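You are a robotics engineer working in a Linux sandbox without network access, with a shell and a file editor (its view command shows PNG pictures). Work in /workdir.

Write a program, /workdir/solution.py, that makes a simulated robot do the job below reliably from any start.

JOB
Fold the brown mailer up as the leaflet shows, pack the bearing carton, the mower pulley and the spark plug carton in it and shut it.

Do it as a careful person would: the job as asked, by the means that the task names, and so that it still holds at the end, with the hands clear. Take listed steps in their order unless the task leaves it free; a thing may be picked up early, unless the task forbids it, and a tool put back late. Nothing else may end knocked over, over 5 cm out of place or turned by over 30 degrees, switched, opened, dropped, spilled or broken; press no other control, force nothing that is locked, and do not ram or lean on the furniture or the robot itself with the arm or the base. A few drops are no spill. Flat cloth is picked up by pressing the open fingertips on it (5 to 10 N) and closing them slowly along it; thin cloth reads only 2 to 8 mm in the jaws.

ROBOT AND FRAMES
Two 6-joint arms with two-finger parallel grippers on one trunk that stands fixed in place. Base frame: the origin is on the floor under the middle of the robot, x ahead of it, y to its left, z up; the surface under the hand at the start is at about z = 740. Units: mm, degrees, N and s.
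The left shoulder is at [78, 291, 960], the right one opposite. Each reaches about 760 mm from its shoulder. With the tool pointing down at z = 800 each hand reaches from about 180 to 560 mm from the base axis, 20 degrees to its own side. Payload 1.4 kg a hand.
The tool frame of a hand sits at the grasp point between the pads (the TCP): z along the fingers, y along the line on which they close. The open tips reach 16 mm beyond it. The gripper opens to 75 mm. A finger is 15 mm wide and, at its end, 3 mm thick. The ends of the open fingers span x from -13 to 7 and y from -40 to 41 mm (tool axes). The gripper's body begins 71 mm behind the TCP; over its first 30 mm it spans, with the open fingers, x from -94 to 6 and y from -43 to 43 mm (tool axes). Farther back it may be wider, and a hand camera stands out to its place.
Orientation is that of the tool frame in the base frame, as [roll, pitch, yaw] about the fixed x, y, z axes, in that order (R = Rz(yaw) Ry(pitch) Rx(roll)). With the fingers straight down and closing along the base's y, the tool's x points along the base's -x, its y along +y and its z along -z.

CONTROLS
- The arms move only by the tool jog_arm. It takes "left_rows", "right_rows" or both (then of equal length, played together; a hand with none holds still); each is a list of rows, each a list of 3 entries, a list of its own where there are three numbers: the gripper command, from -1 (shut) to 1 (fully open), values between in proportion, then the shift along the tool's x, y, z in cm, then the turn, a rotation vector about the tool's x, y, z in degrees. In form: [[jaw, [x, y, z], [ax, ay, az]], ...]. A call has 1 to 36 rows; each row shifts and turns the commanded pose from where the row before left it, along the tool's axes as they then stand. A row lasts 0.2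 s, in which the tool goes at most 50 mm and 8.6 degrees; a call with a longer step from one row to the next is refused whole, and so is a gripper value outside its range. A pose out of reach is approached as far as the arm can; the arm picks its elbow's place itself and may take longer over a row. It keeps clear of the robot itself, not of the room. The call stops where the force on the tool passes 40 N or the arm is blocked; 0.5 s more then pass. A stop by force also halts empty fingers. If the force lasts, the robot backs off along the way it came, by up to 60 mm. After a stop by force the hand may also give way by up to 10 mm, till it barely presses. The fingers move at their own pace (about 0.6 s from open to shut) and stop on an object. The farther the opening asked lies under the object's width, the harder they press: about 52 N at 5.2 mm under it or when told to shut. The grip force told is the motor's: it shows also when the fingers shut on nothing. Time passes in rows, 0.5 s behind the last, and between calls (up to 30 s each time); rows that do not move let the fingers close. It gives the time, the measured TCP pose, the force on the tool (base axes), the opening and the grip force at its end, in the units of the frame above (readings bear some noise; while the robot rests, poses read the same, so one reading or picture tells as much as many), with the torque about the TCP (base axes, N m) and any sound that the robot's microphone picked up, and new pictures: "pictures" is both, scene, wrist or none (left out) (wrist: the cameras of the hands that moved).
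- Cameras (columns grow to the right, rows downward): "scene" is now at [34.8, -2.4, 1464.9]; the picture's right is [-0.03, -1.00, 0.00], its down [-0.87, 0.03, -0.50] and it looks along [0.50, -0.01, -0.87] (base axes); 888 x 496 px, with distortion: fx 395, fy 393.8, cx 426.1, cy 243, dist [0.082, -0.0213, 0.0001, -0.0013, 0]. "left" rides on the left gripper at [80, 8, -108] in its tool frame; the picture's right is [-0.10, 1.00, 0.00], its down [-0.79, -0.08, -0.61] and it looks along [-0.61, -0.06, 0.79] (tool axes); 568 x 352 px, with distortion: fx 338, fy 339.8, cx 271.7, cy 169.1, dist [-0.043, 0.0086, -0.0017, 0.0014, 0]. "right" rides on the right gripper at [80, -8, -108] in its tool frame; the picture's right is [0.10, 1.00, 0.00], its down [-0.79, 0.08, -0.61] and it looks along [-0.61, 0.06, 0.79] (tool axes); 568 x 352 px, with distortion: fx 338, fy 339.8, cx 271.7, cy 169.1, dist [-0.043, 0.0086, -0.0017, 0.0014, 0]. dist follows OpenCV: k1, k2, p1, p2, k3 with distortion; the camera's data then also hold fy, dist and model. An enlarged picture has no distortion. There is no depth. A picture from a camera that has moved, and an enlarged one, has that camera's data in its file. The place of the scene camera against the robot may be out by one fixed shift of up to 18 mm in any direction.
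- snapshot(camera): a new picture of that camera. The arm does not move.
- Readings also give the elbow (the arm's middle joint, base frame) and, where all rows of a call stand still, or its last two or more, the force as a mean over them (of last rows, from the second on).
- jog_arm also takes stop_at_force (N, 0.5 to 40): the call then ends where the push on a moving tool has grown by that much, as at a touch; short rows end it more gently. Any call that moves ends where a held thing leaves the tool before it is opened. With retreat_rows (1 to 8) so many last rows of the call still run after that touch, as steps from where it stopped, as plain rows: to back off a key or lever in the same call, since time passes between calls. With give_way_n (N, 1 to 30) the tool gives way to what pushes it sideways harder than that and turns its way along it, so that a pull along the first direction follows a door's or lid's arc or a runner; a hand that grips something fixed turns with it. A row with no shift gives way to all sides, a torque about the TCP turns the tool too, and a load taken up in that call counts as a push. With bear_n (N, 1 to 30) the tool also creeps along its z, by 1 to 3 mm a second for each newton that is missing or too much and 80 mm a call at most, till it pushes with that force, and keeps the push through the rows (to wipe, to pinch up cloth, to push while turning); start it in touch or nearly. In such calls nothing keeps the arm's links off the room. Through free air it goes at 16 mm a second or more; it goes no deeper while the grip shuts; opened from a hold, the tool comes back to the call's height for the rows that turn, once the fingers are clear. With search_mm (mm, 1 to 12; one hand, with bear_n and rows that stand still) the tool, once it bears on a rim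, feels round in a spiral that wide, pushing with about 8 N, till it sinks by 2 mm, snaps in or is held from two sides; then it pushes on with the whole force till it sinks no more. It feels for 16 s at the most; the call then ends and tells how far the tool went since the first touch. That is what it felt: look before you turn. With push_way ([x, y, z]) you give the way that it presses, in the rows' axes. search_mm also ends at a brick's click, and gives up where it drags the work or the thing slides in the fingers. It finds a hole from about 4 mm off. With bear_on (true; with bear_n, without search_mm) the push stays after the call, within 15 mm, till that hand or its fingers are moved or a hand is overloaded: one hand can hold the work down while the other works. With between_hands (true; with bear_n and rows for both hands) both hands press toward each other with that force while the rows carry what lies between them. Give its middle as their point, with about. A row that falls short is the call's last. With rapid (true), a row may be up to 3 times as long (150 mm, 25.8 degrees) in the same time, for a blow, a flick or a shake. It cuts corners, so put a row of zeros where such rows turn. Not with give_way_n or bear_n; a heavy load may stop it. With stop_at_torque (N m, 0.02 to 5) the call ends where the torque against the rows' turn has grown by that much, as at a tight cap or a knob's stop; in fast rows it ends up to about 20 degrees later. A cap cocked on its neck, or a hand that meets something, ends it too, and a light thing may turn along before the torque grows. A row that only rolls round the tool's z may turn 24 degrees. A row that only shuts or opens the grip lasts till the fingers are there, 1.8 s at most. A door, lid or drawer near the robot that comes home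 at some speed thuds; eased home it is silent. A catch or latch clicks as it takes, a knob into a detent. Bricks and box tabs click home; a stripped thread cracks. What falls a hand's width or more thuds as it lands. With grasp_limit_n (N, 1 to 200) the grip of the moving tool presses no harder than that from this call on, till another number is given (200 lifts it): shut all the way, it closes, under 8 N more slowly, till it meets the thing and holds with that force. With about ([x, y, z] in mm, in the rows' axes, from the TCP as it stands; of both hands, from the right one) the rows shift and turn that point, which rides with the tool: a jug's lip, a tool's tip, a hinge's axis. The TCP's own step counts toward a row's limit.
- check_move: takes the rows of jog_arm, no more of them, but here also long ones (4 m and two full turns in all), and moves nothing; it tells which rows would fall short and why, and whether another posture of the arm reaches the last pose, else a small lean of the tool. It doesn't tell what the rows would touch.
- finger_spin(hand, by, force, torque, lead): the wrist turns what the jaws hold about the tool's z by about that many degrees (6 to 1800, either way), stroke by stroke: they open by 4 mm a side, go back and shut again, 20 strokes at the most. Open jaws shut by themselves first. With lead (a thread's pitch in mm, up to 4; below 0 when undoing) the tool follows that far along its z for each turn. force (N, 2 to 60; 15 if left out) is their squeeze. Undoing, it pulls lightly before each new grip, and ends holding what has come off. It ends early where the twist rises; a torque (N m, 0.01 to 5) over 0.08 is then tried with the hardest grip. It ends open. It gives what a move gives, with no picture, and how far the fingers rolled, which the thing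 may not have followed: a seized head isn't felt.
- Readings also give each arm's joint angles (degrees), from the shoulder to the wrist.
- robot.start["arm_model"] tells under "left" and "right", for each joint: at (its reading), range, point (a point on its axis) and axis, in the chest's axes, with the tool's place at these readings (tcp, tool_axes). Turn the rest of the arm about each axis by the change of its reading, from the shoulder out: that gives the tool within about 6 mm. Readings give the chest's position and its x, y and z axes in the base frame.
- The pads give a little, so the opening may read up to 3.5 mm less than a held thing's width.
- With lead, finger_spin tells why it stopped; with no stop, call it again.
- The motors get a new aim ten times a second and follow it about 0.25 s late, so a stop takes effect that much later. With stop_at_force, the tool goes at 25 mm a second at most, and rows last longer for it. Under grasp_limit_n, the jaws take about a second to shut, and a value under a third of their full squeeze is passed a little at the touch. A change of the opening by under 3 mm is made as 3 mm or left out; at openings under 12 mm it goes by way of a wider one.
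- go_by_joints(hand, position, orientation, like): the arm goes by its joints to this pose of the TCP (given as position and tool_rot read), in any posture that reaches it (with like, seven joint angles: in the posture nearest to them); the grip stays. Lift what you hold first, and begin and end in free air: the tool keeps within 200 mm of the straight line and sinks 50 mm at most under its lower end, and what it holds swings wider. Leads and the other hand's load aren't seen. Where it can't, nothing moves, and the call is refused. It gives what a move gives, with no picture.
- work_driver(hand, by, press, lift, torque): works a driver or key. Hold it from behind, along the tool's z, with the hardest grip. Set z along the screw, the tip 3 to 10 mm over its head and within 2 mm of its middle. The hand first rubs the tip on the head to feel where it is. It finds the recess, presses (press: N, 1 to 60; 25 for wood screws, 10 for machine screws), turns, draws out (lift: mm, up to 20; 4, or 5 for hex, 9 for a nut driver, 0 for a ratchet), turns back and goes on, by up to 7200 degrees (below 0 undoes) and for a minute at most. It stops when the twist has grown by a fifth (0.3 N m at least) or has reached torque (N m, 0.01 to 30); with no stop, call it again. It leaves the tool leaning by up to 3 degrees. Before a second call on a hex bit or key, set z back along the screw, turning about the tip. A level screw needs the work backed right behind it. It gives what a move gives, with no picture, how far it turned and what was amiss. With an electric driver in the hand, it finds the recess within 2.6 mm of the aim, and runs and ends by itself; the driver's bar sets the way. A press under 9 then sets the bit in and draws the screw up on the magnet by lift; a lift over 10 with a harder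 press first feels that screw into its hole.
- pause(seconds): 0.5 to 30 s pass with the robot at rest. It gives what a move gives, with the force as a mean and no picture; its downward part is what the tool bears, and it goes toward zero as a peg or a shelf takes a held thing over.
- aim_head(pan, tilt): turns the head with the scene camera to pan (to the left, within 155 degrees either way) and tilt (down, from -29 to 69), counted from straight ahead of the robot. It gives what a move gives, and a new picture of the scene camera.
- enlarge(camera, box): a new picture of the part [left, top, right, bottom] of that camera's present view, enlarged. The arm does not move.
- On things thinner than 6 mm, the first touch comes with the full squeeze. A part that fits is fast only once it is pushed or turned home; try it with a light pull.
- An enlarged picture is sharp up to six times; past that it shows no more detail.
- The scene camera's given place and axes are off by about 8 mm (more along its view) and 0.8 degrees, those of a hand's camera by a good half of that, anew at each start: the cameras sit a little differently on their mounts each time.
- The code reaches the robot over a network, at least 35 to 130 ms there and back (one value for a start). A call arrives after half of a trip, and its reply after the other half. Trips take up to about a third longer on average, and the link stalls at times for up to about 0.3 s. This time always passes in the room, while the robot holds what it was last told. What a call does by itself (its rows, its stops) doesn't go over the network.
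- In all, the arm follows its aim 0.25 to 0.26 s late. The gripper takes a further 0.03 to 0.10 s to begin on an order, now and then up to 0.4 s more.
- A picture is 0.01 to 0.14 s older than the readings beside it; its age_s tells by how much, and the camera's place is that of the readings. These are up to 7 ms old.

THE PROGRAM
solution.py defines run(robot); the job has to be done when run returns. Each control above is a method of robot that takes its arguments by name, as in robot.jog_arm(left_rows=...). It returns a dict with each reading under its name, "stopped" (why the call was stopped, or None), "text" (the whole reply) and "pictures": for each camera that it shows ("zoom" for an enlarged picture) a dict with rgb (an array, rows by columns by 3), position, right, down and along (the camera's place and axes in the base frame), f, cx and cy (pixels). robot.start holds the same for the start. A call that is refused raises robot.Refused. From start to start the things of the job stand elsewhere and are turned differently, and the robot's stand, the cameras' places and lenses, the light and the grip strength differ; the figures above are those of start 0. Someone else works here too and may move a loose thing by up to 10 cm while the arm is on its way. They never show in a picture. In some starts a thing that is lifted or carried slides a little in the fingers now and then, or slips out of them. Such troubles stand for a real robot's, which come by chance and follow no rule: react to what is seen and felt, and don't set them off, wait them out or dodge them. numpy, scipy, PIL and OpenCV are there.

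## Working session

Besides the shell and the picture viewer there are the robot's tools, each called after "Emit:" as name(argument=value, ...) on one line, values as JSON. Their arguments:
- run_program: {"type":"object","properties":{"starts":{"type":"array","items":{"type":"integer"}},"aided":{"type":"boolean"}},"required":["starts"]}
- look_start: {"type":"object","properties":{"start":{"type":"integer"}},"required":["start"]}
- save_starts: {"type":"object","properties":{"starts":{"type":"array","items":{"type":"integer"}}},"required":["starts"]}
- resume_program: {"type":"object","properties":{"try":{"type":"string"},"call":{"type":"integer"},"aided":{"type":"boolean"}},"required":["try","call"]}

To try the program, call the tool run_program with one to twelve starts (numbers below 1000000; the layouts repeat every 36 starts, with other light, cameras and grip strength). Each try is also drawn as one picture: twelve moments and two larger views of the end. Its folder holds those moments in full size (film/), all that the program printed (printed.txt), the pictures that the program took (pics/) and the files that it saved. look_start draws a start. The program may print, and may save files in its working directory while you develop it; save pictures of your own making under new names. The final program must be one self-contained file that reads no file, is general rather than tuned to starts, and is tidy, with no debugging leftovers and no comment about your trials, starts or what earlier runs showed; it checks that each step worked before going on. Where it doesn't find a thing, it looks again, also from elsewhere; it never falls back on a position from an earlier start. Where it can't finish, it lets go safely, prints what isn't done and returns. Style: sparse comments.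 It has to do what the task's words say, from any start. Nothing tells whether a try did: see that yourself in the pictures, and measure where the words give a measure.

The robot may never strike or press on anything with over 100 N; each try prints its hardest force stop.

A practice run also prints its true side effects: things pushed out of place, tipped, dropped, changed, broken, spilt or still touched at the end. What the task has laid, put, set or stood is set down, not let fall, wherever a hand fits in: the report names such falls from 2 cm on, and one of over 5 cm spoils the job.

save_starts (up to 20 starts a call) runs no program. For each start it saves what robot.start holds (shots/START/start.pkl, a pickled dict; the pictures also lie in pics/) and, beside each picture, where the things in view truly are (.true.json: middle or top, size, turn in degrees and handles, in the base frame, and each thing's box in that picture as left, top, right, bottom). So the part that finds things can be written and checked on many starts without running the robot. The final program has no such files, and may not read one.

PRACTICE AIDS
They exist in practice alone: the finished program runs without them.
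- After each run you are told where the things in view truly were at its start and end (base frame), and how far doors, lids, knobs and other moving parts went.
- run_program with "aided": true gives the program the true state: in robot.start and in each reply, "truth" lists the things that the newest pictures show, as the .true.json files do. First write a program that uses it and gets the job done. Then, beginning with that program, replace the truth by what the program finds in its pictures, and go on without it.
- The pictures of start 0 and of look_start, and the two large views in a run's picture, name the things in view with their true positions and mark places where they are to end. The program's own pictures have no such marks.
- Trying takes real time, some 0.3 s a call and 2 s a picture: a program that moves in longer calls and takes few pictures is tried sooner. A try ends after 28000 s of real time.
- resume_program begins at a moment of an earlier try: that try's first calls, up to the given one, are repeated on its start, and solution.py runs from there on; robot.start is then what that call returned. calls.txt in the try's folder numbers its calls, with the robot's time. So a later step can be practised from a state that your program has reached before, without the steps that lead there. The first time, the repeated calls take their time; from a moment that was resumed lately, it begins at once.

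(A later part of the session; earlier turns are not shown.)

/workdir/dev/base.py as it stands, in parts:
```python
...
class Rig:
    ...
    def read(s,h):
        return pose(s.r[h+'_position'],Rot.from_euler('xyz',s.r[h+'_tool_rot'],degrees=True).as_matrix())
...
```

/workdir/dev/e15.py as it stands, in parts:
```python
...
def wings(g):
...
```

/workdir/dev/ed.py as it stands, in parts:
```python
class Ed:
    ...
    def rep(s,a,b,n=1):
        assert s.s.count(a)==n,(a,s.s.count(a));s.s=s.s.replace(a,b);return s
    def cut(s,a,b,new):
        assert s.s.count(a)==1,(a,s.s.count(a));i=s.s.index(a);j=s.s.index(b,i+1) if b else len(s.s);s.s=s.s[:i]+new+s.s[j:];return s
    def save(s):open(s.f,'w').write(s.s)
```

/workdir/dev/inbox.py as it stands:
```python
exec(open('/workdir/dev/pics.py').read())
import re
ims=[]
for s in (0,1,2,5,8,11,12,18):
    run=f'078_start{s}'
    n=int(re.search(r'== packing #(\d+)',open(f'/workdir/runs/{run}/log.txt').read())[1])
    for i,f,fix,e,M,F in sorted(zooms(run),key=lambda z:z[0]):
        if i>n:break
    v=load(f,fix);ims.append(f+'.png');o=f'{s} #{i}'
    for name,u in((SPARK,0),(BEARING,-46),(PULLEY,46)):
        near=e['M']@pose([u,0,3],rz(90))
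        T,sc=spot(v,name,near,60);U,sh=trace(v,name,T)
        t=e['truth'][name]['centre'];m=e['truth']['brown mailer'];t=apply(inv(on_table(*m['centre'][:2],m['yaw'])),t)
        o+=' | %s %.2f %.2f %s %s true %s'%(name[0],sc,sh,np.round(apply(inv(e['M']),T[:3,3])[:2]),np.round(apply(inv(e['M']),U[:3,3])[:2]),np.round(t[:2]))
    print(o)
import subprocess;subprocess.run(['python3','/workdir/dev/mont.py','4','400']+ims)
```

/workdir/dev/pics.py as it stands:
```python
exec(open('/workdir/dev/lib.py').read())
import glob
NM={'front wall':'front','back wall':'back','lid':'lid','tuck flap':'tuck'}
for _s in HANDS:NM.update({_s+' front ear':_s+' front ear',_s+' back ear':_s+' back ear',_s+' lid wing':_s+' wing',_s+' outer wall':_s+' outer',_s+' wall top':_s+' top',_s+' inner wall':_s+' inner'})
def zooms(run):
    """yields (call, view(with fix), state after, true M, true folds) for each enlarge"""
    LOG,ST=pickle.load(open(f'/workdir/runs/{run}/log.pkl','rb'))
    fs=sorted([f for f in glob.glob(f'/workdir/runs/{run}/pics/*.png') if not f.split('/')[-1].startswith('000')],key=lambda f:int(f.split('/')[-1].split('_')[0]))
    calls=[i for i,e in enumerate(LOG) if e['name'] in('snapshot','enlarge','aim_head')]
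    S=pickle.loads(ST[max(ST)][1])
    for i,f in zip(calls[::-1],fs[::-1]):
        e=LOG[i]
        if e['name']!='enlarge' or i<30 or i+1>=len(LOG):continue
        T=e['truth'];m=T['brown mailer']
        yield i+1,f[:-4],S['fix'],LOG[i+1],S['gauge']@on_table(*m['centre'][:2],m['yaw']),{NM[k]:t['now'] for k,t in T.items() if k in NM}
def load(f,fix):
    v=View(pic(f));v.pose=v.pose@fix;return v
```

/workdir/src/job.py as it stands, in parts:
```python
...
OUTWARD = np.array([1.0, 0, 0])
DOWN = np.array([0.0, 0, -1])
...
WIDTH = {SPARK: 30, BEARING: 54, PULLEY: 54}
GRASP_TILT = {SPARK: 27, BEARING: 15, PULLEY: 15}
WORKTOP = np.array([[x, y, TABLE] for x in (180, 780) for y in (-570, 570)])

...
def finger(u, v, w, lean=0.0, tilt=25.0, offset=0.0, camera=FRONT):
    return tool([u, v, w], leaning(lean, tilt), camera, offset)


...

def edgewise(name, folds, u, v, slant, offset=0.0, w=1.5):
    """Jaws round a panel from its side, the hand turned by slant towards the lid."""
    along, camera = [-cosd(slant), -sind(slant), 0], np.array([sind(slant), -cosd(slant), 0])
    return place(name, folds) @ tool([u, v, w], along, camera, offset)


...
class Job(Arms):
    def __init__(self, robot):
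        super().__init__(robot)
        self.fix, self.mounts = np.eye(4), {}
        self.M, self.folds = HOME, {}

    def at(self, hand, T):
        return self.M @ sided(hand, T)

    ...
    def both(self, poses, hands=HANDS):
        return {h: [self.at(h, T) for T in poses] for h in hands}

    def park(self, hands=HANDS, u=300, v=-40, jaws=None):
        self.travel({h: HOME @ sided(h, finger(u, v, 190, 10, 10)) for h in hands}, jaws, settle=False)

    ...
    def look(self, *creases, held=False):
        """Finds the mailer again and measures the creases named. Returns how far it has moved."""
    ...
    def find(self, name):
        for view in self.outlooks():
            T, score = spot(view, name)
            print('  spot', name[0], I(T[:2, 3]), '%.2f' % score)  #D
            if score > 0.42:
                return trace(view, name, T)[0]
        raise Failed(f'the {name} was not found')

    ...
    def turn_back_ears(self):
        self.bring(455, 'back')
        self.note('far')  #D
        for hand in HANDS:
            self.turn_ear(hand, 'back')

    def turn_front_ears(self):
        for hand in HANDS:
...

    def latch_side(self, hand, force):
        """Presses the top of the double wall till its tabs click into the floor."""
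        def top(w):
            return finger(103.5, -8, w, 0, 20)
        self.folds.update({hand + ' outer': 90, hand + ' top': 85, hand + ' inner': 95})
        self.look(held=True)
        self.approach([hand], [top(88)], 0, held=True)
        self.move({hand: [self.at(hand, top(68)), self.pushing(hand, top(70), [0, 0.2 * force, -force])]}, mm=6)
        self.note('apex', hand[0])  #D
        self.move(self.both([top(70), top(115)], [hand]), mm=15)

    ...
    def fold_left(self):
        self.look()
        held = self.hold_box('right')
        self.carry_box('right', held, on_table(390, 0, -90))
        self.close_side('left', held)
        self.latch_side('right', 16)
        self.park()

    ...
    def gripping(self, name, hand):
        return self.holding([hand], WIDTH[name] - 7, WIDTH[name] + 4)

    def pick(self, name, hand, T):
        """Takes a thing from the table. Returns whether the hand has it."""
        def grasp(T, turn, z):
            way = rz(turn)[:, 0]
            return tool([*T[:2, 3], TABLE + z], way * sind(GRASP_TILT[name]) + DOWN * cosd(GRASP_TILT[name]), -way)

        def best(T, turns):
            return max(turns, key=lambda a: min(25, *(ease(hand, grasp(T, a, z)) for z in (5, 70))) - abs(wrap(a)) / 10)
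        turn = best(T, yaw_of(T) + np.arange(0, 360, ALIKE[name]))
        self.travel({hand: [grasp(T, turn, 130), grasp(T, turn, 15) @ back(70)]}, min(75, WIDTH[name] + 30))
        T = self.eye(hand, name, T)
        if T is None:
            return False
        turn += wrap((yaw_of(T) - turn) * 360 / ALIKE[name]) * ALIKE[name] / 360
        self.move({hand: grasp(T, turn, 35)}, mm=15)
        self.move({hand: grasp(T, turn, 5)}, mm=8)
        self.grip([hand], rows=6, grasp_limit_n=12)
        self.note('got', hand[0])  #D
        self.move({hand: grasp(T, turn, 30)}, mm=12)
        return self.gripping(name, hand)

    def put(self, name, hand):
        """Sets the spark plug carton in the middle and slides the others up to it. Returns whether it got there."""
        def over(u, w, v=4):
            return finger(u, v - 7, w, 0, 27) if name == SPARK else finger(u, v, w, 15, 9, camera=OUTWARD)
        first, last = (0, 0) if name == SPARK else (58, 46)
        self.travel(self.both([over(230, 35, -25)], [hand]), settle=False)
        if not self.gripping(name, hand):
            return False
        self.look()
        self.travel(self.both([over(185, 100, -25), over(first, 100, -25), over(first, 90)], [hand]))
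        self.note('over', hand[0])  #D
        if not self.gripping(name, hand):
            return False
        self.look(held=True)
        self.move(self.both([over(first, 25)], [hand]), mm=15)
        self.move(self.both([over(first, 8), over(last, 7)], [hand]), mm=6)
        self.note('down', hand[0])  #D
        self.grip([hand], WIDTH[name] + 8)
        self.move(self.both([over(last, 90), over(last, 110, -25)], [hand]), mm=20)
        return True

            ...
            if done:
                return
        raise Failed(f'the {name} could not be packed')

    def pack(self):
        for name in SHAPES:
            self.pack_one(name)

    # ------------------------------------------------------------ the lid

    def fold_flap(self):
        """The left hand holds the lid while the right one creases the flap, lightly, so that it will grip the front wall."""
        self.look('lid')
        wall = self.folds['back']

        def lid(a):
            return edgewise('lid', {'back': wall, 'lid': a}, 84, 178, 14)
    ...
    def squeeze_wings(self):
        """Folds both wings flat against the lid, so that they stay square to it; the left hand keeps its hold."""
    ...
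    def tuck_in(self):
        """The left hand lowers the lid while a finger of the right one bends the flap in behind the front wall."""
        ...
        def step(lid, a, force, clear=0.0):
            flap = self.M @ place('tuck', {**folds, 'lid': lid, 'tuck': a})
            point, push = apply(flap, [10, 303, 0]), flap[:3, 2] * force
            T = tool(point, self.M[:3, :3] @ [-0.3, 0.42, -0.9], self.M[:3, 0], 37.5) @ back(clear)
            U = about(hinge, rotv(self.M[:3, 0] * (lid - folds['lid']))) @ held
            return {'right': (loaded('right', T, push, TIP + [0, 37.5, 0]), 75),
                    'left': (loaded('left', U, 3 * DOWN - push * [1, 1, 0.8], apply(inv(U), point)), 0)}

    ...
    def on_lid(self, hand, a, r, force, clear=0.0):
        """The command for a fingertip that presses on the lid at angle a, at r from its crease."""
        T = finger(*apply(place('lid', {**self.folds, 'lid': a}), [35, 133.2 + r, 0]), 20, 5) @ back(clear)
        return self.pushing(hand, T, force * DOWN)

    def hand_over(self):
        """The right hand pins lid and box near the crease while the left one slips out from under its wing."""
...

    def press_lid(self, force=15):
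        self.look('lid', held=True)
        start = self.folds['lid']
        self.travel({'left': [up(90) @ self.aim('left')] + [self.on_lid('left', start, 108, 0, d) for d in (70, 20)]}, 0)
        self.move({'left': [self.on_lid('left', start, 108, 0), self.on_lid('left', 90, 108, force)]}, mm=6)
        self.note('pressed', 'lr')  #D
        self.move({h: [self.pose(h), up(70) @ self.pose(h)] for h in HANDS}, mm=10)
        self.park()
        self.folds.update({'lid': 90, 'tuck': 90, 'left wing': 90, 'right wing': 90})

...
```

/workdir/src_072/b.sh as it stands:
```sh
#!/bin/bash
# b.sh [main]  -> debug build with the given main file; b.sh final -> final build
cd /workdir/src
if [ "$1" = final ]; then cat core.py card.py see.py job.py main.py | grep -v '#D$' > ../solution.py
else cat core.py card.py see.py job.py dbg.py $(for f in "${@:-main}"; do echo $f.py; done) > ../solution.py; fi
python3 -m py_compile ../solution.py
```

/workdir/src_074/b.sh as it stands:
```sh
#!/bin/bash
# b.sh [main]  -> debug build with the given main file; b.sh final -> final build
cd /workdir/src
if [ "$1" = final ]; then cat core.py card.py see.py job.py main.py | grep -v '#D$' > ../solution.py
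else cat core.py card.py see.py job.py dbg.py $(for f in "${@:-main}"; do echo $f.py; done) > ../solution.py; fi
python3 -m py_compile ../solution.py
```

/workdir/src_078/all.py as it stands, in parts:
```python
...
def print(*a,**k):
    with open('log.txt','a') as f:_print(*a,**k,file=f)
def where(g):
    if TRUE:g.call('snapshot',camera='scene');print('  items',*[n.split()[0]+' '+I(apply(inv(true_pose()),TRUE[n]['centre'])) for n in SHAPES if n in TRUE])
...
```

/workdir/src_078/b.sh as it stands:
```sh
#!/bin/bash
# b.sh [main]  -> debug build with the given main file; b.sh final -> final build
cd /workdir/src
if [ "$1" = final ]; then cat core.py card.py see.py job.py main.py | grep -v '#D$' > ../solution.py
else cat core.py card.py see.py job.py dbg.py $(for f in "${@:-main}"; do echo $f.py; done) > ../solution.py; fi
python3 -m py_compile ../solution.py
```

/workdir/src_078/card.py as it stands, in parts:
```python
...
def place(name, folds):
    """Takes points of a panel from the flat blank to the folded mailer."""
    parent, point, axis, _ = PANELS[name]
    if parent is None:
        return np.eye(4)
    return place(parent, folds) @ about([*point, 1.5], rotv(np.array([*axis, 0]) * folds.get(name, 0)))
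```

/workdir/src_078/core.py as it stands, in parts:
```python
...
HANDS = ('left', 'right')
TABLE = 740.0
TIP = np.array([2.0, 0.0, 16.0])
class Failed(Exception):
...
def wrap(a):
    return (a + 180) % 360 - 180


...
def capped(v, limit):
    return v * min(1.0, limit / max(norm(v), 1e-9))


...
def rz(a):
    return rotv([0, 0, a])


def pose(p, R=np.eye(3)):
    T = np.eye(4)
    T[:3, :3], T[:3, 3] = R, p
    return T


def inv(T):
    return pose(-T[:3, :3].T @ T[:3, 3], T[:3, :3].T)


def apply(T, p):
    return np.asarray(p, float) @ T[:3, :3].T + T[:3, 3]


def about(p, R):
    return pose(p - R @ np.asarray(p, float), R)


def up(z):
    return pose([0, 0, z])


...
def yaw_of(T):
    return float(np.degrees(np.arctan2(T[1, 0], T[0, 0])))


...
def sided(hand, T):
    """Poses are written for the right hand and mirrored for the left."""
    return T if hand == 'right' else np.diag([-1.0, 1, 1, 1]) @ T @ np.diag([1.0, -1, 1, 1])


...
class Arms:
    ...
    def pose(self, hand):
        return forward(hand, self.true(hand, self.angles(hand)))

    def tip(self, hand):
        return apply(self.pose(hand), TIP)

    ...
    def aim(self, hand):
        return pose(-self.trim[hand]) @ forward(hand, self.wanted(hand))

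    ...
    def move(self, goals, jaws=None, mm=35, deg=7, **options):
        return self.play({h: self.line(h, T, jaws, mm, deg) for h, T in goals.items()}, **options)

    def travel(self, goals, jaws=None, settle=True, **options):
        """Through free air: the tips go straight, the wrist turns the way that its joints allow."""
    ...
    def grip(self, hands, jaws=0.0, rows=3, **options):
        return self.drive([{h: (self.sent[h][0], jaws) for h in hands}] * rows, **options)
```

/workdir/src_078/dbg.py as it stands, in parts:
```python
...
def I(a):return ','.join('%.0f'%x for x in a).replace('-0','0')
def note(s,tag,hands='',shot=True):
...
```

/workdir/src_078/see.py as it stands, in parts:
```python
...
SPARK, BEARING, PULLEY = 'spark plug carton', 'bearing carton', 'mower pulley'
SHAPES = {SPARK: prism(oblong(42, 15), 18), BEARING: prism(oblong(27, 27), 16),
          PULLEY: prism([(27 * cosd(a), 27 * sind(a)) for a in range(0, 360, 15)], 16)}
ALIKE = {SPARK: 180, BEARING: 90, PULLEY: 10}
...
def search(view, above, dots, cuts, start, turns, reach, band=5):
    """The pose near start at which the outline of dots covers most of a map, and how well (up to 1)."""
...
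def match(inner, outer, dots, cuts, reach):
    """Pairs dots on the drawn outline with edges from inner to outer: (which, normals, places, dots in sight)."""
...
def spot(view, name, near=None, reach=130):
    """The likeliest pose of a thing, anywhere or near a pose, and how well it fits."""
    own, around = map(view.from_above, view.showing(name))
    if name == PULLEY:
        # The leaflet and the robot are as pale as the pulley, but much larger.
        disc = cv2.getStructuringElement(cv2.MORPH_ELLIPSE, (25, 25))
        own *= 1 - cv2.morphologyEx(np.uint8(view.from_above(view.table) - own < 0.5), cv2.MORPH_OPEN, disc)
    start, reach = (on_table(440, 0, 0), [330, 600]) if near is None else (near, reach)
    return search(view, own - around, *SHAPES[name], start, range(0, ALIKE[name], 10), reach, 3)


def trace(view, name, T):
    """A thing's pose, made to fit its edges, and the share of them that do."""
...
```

View /workdir/pics/m.png

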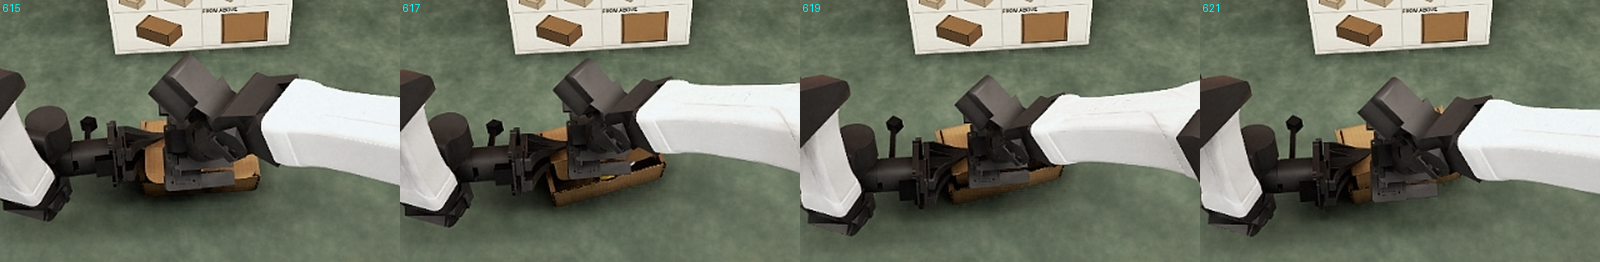

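```bash
cd /workdir; python3 - <<'E'
exec(open('/workdir/dev/ed.py').read())
e=Ed('job.py')
e.cut('    def put(self, name, hand):','    # ------------------------------------------------------------ the lid','''    def put(self, name, hand, side):
        """Carries a thing in low, lifts it over the wall and sets it down."""
        first, height = 58 * side, self.pinched - TABLE + 3
        self.travel(self.both([stowing(name, 230, -25, 35)], [hand]), settle=False)
        if not self.gripping(name, hand):
            return
        self.look()
        self.travel(self.both([stowing(name, *p) for p in ((185, -25, 100), (first, -25, 100), (first, 4, 90))], [hand]))
        self.note('over', hand[0])  #D
        if self.gripping(name, hand):
            self.look(held=True)
            self.move(self.both([stowing(name, first, 4, height + 15)], [hand]), mm=15)
            self.move(self.both([stowing(name, first, 4, height + 4)], [hand]), mm=6)
            self.set_down(name, hand, side, height)

    def set_down(self, name, hand, side, height):
        """Brings a thing along the floor into a close row with the others, which leaves room for the wings."""
        T = self.at(hand, stowing(name, 42 * side, 4, height + 4))
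        self.move({hand: T}, mm=6)
        self.note('slid', hand[0])  #D
        self.move({hand: pose(capped((apply(T, TIP) - self.tip(hand)) * [1, 1, 0], 8) + 6 * DOWN) @ T}, mm=4)
        self.note('down', hand[0])  #D
        self.grip([hand], WIDTH[name] + 8)
        self.move(self.both([stowing(name, 42 * side, 4, 90), stowing(name, 42 * side, -25, 110)], [hand]), mm=20)

    def shift(self, name, hand, side, T):
        """Takes a thing anew that lies at T in the mailer, but not in its place."""
        u, v = T[0, 3] * (1 if hand == 'right' else -1), np.clip(T[1, 3], -20, 20)
        turn = wrap((yaw_of(T) - 90) * 360 / ALIKE[name]) * ALIKE[name] / 360

        def grasp(w):
            return self.M @ about(T[:3, 3], rz(np.clip(turn, -30, 30))) @ sided(hand, stowing(name, u, v, w))
        self.travel({hand: [self.at(hand, stowing(name, u, -25, 110)), grasp(90)]}, WIDTH[name] + 16)
        self.move({hand: grasp(9)}, mm=10)
        self.grip([hand], rows=6, grasp_limit_n=12)
        self.note('again', hand[0])  #D
        self.set_down(name, hand, side, self.tip(hand)[2] - TABLE)

    def locate(self, name):
        """A thing's pose in the mailer's frame, be it in the mailer or on the table."""
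        T, score = spot(self.sight, name, self.M @ up(3), [45, 85])
        print('  inside', name[0], '%.2f' % score)  #D
        return inv(self.M) @ (trace(self.sight, name, T)[0] if score > 0.5 else self.find(name))

    def pack(self):
        """The spark plug carton goes in the middle, the others to either side of it."""
        shifts = dict.fromkeys(SHAPES, 0)
        for _ in range(16):
            self.look()
            taken = 0
            for name, (dots, _) in SHAPES.items():
                T = self.locate(name)
                inside = abs(T[0, 3]) < 100 and abs(T[1, 3]) < 65
                print('  at', name[0], I(T[:2, 3]), '%.0f' % np.abs(apply(T, dots)[:, 0]).max())  #D
                if not inside or np.abs(apply(T, dots)[:, 0]).max() > ROOM[name] and shifts[name] < 2:
                    break
                taken = 0 if name == SPARK else np.sign(T[0, 3])
            else:
                return
            hand = HANDS[int(T[0, 3] > 0)]
            side = 0 if name == SPARK else -1 if taken == np.sign(T[0, 3]) else 1
            if inside:
                shifts[name] += 1
                self.shift(name, hand, abs(side), T)
            elif self.pick(name, hand, self.M @ T):
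                self.put(name, hand, side)
            self.grip([hand], 75, 1, grasp_limit_n=200)
            self.travel({hand: up(max(0, TABLE + 110 - self.tip(hand)[2])) @ self.aim(hand)}, settle=False)
            self.park([hand])
            self.where()  #D
        raise Failed(f'the {name} could not be packed')

''')
e.rep('''        self.note('got', hand[0])  #D
''','''        self.note('got', hand[0])  #D
        self.pinched = self.tip(hand)[2]
''')
e.rep('''def edgewise(name''','''def stowing(name, u, v, w):
    """The hand's pose with a thing in the mailer."""
    return finger(u, v - 7, w, 0, 27) if name == SPARK else finger(u, v, w, 15, 9, camera=OUTWARD)


def edgewise(name''')
e.rep('''WORKTOP =''','''ROOM = {SPARK: 28, BEARING: 77.5, PULLEY: 77.5}
WORKTOP =''')
e.rep("3 * DOWN - push * [1, 1, 0.8]","3 * DOWN - push * [0.9, 0.9, 0.8]")
e.cut("    def press_lid(self",None,'''    def press_lid(self):
        """The left hand presses the lid home near its front edge. Returns whether it came level with the walls."""
        self.look('lid', held=True)
        start = self.folds['lid']
        self.travel({'left': [up(90) @ self.aim('left')] + [self.on_lid('left', start, 108, 0, d) for d in (70, 20)]}, 0)
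        for force in (15, 22):
            self.move({'left': [self.on_lid('left', start, 108, 0), self.on_lid('left', 90, 108, force)]}, mm=6)
            self.note('pressed', 'lr')  #D
            level = self.tip('left')[2] - TABLE < 71
            if level:
                break
        self.move({h: [self.pose(h), up(70) @ self.pose(h)] for h in HANDS}, mm=10)
        self.park()
        self.folds.update({'lid': 90, 'tuck': 90, 'left wing': 90, 'right wing': 90})
        return level

    def shut_lid(self):
        self.squeeze_wings()
        self.tuck_in()
        self.hand_over()
        if not self.press_lid():
            raise Failed('something holds the lid ajar')
        self.look('lid')
        if self.folds['lid'] < 82:
            raise Failed('the lid sprang open')
''')
e.save()
e=Ed('see.py')
e.rep("    if name == PULLEY:\n","    if name == PULLEY and near is None:\n")
e.save()
E
sed -i 's/^        self.M, self.folds = HOME, {}$/        self.M, self.folds, self.pinched = HOME, {}, TABLE/' src/job.py
python3 dev/inbox.py | cut -c1-200; cat > /tmp/t.py <<'E'
exec(open('/workdir/dev/pics.py').read())
import re
for s in (0,1,2,5,8,11,12,18):
    run=f'078_start{s}';L=open(f'/workdir/runs/{run}/log.txt').read()
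    a=int(re.search(r'== the left side #(\d+)',L)[1]);n=int(re.search(r'== packing #(\d+)',L)[1]);o=str(s)
    for i,f,fix,e,M,F in sorted(zooms(run),key=lambda z:z[0]):
        if a<i<n:
            v=load(f,fix)
            if v.focus[0]<800:continue
            o+=' | '+' '.join('%.2f'%spot(v,name,e['M']@up(3),[45,85])[1] for name in SHAPES)
    print(o)
E
python3 /tmp/t.py
```

```text
0 #582 | s 0.66 0.54 [ 4. -0.] [2. 4.] true [ 2. -9.] | b 0.86 0.97 [-50.   8.] [-50.   6.] true [-52.   3.] | m 0.82 0.95 [54. 12.] [54. 11.] true [53. 10.]
1 #595 | s 0.70 0.41 [-4. -4.] [-1. -1.] true [-2.  0.] | b 0.80 0.90 [-46.   4.] [-50.   5.] true [-50.   5.] | m 0.73 0.90 [50.  4.] [46.  4.] true [46.  4.]
2 #555 | s 0.70 0.76 [ 4. -4.] [ 1. -1.] true [ 2. -0.] | b 0.82 1.00 [-58.   8.] [-55.   7.] true [-55.   8.] | m 0.73 0.90 [50.  8.] [51.  6.] true [51.  6.]
5 #565 | s 0.67 0.48 [ 4. -4.] [ 2. -6.] true [ 3. -5.] | b 0.77 0.58 [-50.   8.] [-49.   8.] true [-49.   9.] | m 0.59 0.76 [54.  4.] [50.  4.] true [51.  4.]
8 #583 | s 0.75 0.52 [4. 0.] [ 1. -2.] true [ 2. -1.] | b 0.87 1.00 [-54.   4.] [-52.   6.] true [-53.   7.] | m 0.70 0.87 [50.  4.] [49.  6.] true [50.  6.]
11 #567 | s 0.70 0.66 [ 4. -4.] [ 4. -3.] true [ 5. -1.] | b 0.86 0.96 [-50.   4.] [-49.   6.] true [-50.   6.] | m 0.70 0.94 [46.  4.] [48.  5.] true [48.  5.]
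12 #640 | s 0.73 0.70 [4. 8.] [3. 8.] true [2. 8.] | b 0.86 0.98 [-54.  12.] [-51.   9.] true [-52.   7.] | m 0.74 0.97 [54.  8.] [53.  9.] true [53.  8.]
18 #598 | s 0.70 0.68 [0. 0.] [-0.  3.] true [ -1. -10.] | b 0.84 0.93 [-50.  12.] [-51.  11.] true [-52.   7.] | m 0.81 0.92 [58.  8.] [57.  7.] true [58.  2.]
0
1
2
5
8 | 0.79 0.15 0.20 | 0.79 0.15 0.20
11
12
18
```

```bash
cd /workdir; sed -i 's/if v.focus\[0\]<800:continue/o+=" f%d"%v.focus[0]/; s/if a<i<n:/if a<i<n and i%2:/' /tmp/t.py; python3 /tmp/t.py
```

```text
0 f542 | 0.07 -0.05 -0.04 f338 | 0.00 0.00 0.00 f395 | 0.21 0.15 0.16 f338 | 0.18 0.13 0.11 f395 | 0.65 0.16 0.24 f395 | 0.26 0.19 0.23 f338 | 0.00 0.00 0.00 f395 | 0.53 0.58 0.32 f395 | 0.23 0.54 0.35
1 f319 | 0.19 0.07 0.06 f319 | 0.56 0.15 0.24 f319 | 0.22 0.19 0.22 f338 | 0.10 0.09 0.07
2 f338 | 0.00 0.00 0.00 f316 | 0.20 0.14 0.16 f545 | 0.78 0.19 0.23 f338 | 0.00 0.00 0.00 f316 | 0.53 0.66 0.33
5 f346 | 0.21 0.06 0.07 f346 | 0.61 0.20 0.27 f346 | 0.26 0.18 0.22 f338 | 0.00 0.00 0.00
8 f387 | 0.26 0.05 0.09 f554 | 0.82 0.16 0.21 f554 | 0.81 0.16 0.21 f387 | 0.68 0.19 0.25 f387 | 0.56 0.71 0.31
11 f404 | 0.27 0.07 0.10 f404 | 0.62 0.18 0.25 f404 | 0.25 0.19 0.26 f338 | 0.00 0.00 0.00 f404 | 0.57 0.60 0.29
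12 f542 | 0.07 -0.04 -0.03 f338 | 0.05 0.06 0.05 f300 | 0.16 0.11 0.11 f338 | 0.00 0.00 0.00 f300 | 0.24 0.19 0.22 f338 | 0.00 0.00 0.00 f300 | 0.19 0.55 0.40
18 f315 | 0.21 0.05 0.07 f315 | 0.58 0.13 0.19 f315 | 0.50 0.57 0.33 f315 | 0.21 0.60 0.34
```

```bash
cd /workdir; cat > /tmp/t.py <<'E'
import pickle,re
for s in (0,1,2,5,8,11,12,18):
    LOG,ST=pickle.load(open(f'/workdir/runs/078_start{s}/log.pkl','rb'));o=str(s)
    for l in open(f'/workdir/runs/078_start{s}/log.txt'):
        m=re.match(r'(open|apex|astride|== the right side|== the left side|== packing) #(\d+)',l)
        if m:
            T=LOG[int(m[2])-1]['truth'];g=lambda n:T.get(n,{}).get('now',0)
            o+=' | %s %.0f/%.0f'%(m[1].replace('== the ','=')[:4],g('right wall top'),g('left wall top'))
        if 'click' in l:o+=' *%d'%l.count('click')
    print(o)
E
python3 /tmp/t.py
```

```text
0 | astr -0/-0 *2 | open 82/0 | apex 85/0 | =rig 85/0 | astr 86/0 | open 87/79 *2 | apex 87/84 | apex 86/84 | =lef 86/84 | == p 86/84
1 | astr -0/-0 *2 | open 80/-0 | apex 83/-0 | =rig 83/-0 | astr 84/-0 *2 | open 85/82 | apex 85/82 | apex 88/82 | =lef 88/82 | == p 88/82
2 | astr -0/-0 *2 | open 81/-0 | apex 82/-0 | =rig 83/-0 | astr 84/-0 | open 85/79 *2 | apex 85/85 | apex 85/85 | =lef 85/85 | == p 85/85
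5 | astr -0/-0 *2 | open 80/-0 | apex 85/-0 | =rig 85/-0 | astr 86/-0 *2 | open 87/81 | apex 87/85 | apex 88/86 | =lef 88/86 | == p 88/86
8 | astr -0/-0 | open 78/0 *2 | apex 85/0 | =rig 85/0 | astr 86/0 *2 | open 88/82 | apex 88/86 | apex 89/86 | =lef 89/86 | == p 89/86
11 | astr -0/-0 | open 79/0 *2 | apex 84/0 | =rig 84/0 | astr 86/0 | open 87/80 *2 | apex 87/86 | apex 86/86 | =lef 86/86 | == p 86/86
12 | astr -0/-0 | open 79/-0 *2 | apex 86/-0 | =rig 86/-0 | astr 87/-0 | open 88/79 *2 | apex 88/82 | apex 87/82 | =lef 87/82 | == p 87/82
18 | astr -0/-0 | open 79/-0 *2 | apex 87/-0 | =rig 87/-0 | astr 88/-0 | open 89/79 *2 | apex 89/88 | apex 89/88 | =lef 89/88 | == p 89/88
```

```bash
cd /workdir; python3 - <<'E'
exec(open('/workdir/dev/ed.py').read())
e=Ed('job.py')
e.rep("def latch_side(self, hand, force):","def latch_side(self, hand, force, u=103.5):")
e.rep("return finger(103.5, -8, w, 0, 20)","return finger(u, -8, w, 0, 20)")
e.rep("""        self.latch_side('right', 16)
""","""        for hand in HANDS:
            self.latch_side(hand, 18, 102)
            self.park([hand])
""")
e.rep("""            self.park([hand])
        self.park()

    # ------------------------------------------------------------ packing""","""            self.park([hand])

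    # ------------------------------------------------------------ packing""")
e.save()
E
src/b.sh main all
```

```text
(no output)
```

Emit:
run_program(starts=[39,40,42,43,45,46,49,50,51,52,53,55], aided=true)

```text
start 39: the program ran to its end; ended at 1098 s after 702 calls; force stops 0; side effects: none; picture: runs/079_start39/film.png
truly, at the start (base frame, mm): brown mailer middle [335.0, 138.0, 741.0], turned -98.0 degrees; bearing carton middle [560.0, 487.0, 748.0], turned 74.0 degrees; brown mailer inside top [339.0, 138.0, 743.0], turned -98.0 degrees; mower pulley middle [289.0, -176.0, 748.0], turned 104.0 degrees; spark plug carton middle [519.0, 373.0, 749.0], turned 127.0 degrees; brown mailer right outer wall middle [315.0, -2.0, 741.0], turned to 0.0 degrees (shut 90.0, open 0.0); brown mailer right wall top middle [310.0, -39.0, 741.0], turned to 0.0 degrees (shut 90.0, open 0.0); brown mailer right front ear middle [219.0, 18.0, 741.0], turned to -0.0 degrees (shut 90.0, open 0.0); brown mailer right inner wall middle [305.0, -75.0, 741.0], turned to 0.0 degrees (shut 90.0, open 0.0); brown mailer right back ear middle [414.0, -9.0, 741.0], turned to 0.0 degrees (shut 90.0, open 0.0); brown mailer left inner wall middle [366.0, 351.0, 741.0], turned to 0.0 degrees (shut 90.0, open 0.0); brown mailer left wall top middle [360.0, 315.0, 741.0], turned to 0.0 degrees (shut 90.0, open 0.0); brown mailer front wall middle [237.0, 152.0, 741.0], turned to 0.0 degrees (shut 90.0, open 0.0); brown mailer left outer wall middle [355.0, 279.0, 741.0], turned to 0.0 degrees (shut 90.0, open 0.0); brown mailer left front ear middle [257.0, 286.0, 741.0], turned to -0.0 degrees (shut 90.0, open 0.0); brown mailer back wall middle [435.0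, 124.0, 741.0], turned to -0.0 degrees (shut 90.0, open 0.0)
truly, at the end (base frame, mm): brown mailer middle [408.0, 11.0, 741.0], turned -85.0 degrees; bearing carton middle [411.0, 51.0, 751.0], turned 5.0 degrees; brown mailer left wall top middle [398.0, 116.0, 809.0], turned to 86.2 degrees (shut 90.0, open 0.0); brown mailer left outer wall middle [398.0, 119.0, 775.0], turned to 89.6 degrees (shut 90.0, open 0.0); brown mailer left front ear middle [361.0, 112.0, 774.0], turned to 89.6 degrees (shut 90.0, open 0.0); brown mailer left inner wall middle [398.0, 112.0, 776.0], turned to 93.2 degrees (shut 90.0, open 0.0); brown mailer left lid wing middle [399.0, 102.0, 782.0], turned to 103.2 degrees (shut 90.0, open 0.0); brown mailer right wall top middle [417.0, -94.0, 808.0], turned to 90.4 degrees (shut 90.0, open 0.0); brown mailer right front ear middle [380.0, -97.0, 774.0], turned to 89.6 degrees (shut 90.0, open 0.0); brown mailer right outer wall middle [417.0, -97.0, 775.0], turned to 89.6 degrees (shut 90.0, open 0.0); brown mailer right inner wall middle [417.0, -90.0, 775.0], turned to 88.9 degrees (shut 90.0, open 0.0); brown mailer right lid wing middle [416.0, -80.0, 782.0], turned to 103.1 degrees (shut 90.0, open 0.0); brown mailer lid middle [408.0, 11.0, 806.0], turned to 90.9 degrees (shut 90.0, open 0.0); brown mailer front wall middle [341.0, 5.0, 775.0], turned to 89.2 degrees (shut 90.0, open 0.0); brown mailer tuck flap middle [344.0, 5.0, 774.0], turned to 88.7 degrees (shut 90.0, open 0.0); brown mailer back wall middle [473.0, 17.0, 775.0], turned to 91.1 degrees (shut 90.0, open 0.0)
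truly, parts that move: brown mailer right outer wall turns from 90 (shut) to 0 (open) degrees: 0 at the start, -7.5 to 90.4 on the way, 89.6 at the end; brown mailer right wall top turns from 90 (shut) to 0 (open) degrees: 0 at the start, -0.1 to 99.3 on the way, 90.4 at the end; brown mailer right front ear turns from 90 (shut) to 0 (open) degrees: -0 at the start, -33.9 to 150.9 on the way, 89.6 at the end; brown mailer right inner wall turns from 90 (shut) to 0 (open) degrees: 0 at the start, 0 to 109.1 on the way, 88.9 at the end; brown mailer right back ear turns from 90 (shut) to 0 (open) degrees: 0 at the start, -31.7 to 143.7 on the way, 89.6 at the end; brown mailer left inner wall turns from 90 (shut) to 0 (open) degrees: 0 at the start, -0.7 to 109.6 on the way, 93.2 at the end; brown mailer left wall top turns from 90 (shut) to 0 (open) degrees: 0 at the start, -0.9 to 99.8 on the way, 86.2 at the end; brown mailer front wall turns from 90 (shut) to 0 (open) degrees: 0 at the start, -2.4 to 150.1 on the way, 89.2 at the end
DONE

start 40: the program ran to its end; ended at 1032 s after 692 calls; force stops 0; side effects: none; picture: runs/079_start40/film.png
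truly, at the start (base frame, mm): brown mailer middle [380.0, 22.0, 741.0], turned -113.0 degrees; bearing carton middle [474.0, 450.0, 748.0], turned 149.0 degrees; brown mailer inside top [384.0, 21.0, 743.0], turned -113.0 degrees; mower pulley middle [439.0, -238.0, 748.0], turned -97.0 degrees; spark plug carton middle [417.0, 341.0, 749.0], turned 128.0 degrees; brown mailer right outer wall middle [325.0, -108.0, 741.0], turned to 0.0 degrees (shut 90.0, open 0.0); brown mailer right wall top middle [310.0, -142.0, 741.0], turned to 0.0 degrees (shut 90.0, open 0.0); brown mailer right front ear middle [237.0, -63.0, 741.0], turned to -0.0 degrees (shut 90.0, open 0.0); brown mailer right inner wall middle [296.0, -176.0, 741.0], turned to 0.0 degrees (shut 90.0, open 0.0); brown mailer right back ear middle [419.0, -141.0, 741.0], turned to 0.0 degrees (shut 90.0, open 0.0); brown mailer front wall middle [289.0, 61.0, 741.0], turned to 0.0 degrees (shut 90.0, open 0.0); brown mailer back wall middle [473.0, -17.0, 741.0], turned to -0.0 degrees (shut 90.0, open 0.0); brown mailer right lid wing middle [516.0, -168.0, 741.0], turned to 0.0 degrees (shut 90.0, open 0.0); brown mailer lid middle [563.0, -55.0, 741.0], turned to -0.0 degrees (shut 90.0, open 0.0); brown mailer left outer wall middle [436.0, 153.0, 741.0], turned to 0.0 degrees (shut 90.0, open 0.0); brown mailer left front ear middle [342.0, 185.0, 741.0], turned to -0.0 degrees (shut 90.0, open 0.0)
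truly, at the end (base frame, mm): brown mailer middle [431.0, 4.0, 741.0], turned -81.0 degrees; bearing carton middle [430.0, 50.0, 751.0], turned 13.0 degrees; brown mailer left wall top middle [414.0, 108.0, 808.0], turned to 93.4 degrees (shut 90.0, open 0.0); brown mailer left outer wall middle [414.0, 111.0, 775.0], turned to 89.6 degrees (shut 90.0, open 0.0); brown mailer left front ear middle [378.0, 102.0, 774.0], turned to 89.6 degrees (shut 90.0, open 0.0); brown mailer left inner wall middle [415.0, 104.0, 775.0], turned to 86.0 degrees (shut 90.0, open 0.0); brown mailer left lid wing middle [416.0, 94.0, 782.0], turned to 103.2 degrees (shut 90.0, open 0.0); brown mailer right wall top middle [448.0, -100.0, 808.0], turned to 92.2 degrees (shut 90.0, open 0.0); brown mailer right front ear middle [411.0, -106.0, 774.0], turned to 89.6 degrees (shut 90.0, open 0.0); brown mailer right outer wall middle [448.0, -103.0, 775.0], turned to 89.6 degrees (shut 90.0, open 0.0); brown mailer right inner wall middle [447.0, -96.0, 775.0], turned to 87.1 degrees (shut 90.0, open 0.0); brown mailer right lid wing middle [445.0, -86.0, 782.0], turned to 103.1 degrees (shut 90.0, open 0.0); brown mailer lid middle [431.0, 4.0, 806.0], turned to 90.9 degrees (shut 90.0, open 0.0); brown mailer front wall middle [365.0, -7.0, 775.0], turned to 89.2 degrees (shut 90.0, open 0.0); brown mailer tuck flap middle [368.0, -6.0, 774.0], turned to 88.7 degrees (shut 90.0, open 0.0); brown mailer back wall middle [496.0, 14.0, 775.0], turned to 91.1 degrees (shut 90.0, open 0.0)
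truly, parts that move: brown mailer right outer wall turns from 90 (shut) to 0 (open) degrees: 0 at the start, -0.3 to 90.4 on the way, 89.6 at the end; brown mailer right wall top turns from 90 (shut) to 0 (open) degrees: 0 at the start, -0.1 to 99.4 on the way, 92.2 at the end; brown mailer right front ear turns from 90 (shut) to 0 (open) degrees: -0 at the start, -34.2 to 150.8 on the way, 89.6 at the end; brown mailer right inner wall turns from 90 (shut) to 0 (open) degrees: 0 at the start, 0 to 108.8 on the way, 87.1 at the end; brown mailer right back ear turns from 90 (shut) to 0 (open) degrees: 0 at the start, -31.5 to 144 on the way, 89.6 at the end; brown mailer front wall turns from 90 (shut) to 0 (open) degrees: 0 at the start, -3.6 to 150.4 on the way, 89.2 at the end; brown mailer back wall turns from 90 (shut) to 0 (open) degrees: -0 at the start, -0.7 to 150.5 on the way, 91.1 at the end; brown mailer right lid wing turns from 90 (shut) to 0 (open) degrees: 0 at the start, -2.2 to 172 on the way, 103.1 at the end
DONE

start 42: the program ran to its end; ended at 1082 s after 693 calls; force stops 0; side effects: none; picture: runs/079_start42/film.png
truly, at the start (base frame, mm): brown mailer middle [278.0, -77.0, 741.0], turned -84.0 degrees; bearing carton middle [355.0, 356.0, 748.0], turned 123.0 degrees; brown mailer inside top [282.0, -76.0, 743.0], turned -84.0 degrees; mower pulley middle [202.0, -427.0, 748.0], turned -24.0 degrees; spark plug carton middle [456.0, 193.0, 749.0], turned -27.0 degrees; brown mailer right back ear middle [389.0, -202.0, 741.0], turned to 0.0 degrees (shut 90.0, open 0.0); brown mailer right outer wall middle [292.0, -218.0, 741.0], turned to 0.0 degrees (shut 90.0, open 0.0); brown mailer left back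 ear middle [363.0, 67.0, 741.0], turned to 0.0 degrees (shut 90.0, open 0.0); brown mailer back wall middle [378.0, -67.0, 741.0], turned to -0.0 degrees (shut 90.0, open 0.0); brown mailer right wall top middle [295.0, -255.0, 741.0], turned to 0.0 degrees (shut 90.0, open 0.0); brown mailer left inner wall middle [257.0, 137.0, 741.0], turned to 0.0 degrees (shut 90.0, open 0.0); brown mailer left wall top middle [261.0, 101.0, 741.0], turned to 0.0 degrees (shut 90.0, open 0.0); brown mailer right lid wing middle [488.0, -179.0, 741.0], turned to 0.0 degrees (shut 90.0, open 0.0); brown mailer right inner wall middle [299.0, -291.0, 741.0], turned to 0.0 degrees (shut 90.0, open 0.0); brown mailer left outer wall middle [264.0, 65.0, 741.0], turned to 0.0 degrees (shut 90.0, open 0.0); brown mailer left lid wing middle [465.0, 64.0, 741.0], turned to 0.0 degrees (shut 90.0, open 0.0)
truly, at the end (base frame, mm): brown mailer middle [417.0, 2.0, 741.0], turned -80.0 degrees; bearing carton middle [414.0, 45.0, 751.0], turned 100.0 degrees; mower pulley middle [430.0, -39.0, 751.0], turned 83.0 degrees; brown mailer left wall top middle [399.0, 105.0, 808.0], turned to 90.7 degrees (shut 90.0, open 0.0); brown mailer right wall top middle [436.0, -102.0, 809.0], turned to 88.7 degrees (shut 90.0, open 0.0); brown mailer left outer wall middle [398.0, 108.0, 775.0], turned to 89.6 degrees (shut 90.0, open 0.0); brown mailer left front ear middle [362.0, 99.0, 774.0], turned to 89.6 degrees (shut 90.0, open 0.0); brown mailer right front ear middle [400.0, -108.0, 774.0], turned to 89.6 degrees (shut 90.0, open 0.0); brown mailer left inner wall middle [399.0, 101.0, 775.0], turned to 88.7 degrees (shut 90.0, open 0.0); brown mailer left lid wing middle [401.0, 91.0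, 782.0], turned to 103.2 degrees (shut 90.0, open 0.0); brown mailer right outer wall middle [437.0, -105.0, 775.0], turned to 89.6 degrees (shut 90.0, open 0.0); brown mailer right inner wall middle [435.0, -98.0, 776.0], turned to 90.7 degrees (shut 90.0, open 0.0); brown mailer right lid wing middle [434.0, -88.0, 782.0], turned to 102.8 degrees (shut 90.0, open 0.0); brown mailer front wall middle [352.0, -10.0, 775.0], turned to 89.2 degrees (shut 90.0, open 0.0); brown mailer lid middle [418.0, 2.0, 806.0], turned to 90.9 degrees (shut 90.0, open 0.0); brown mailer tuck flap middle [354.0, -10.0, 774.0], turned to 88.7 degrees (shut 90.0, open 0.0)
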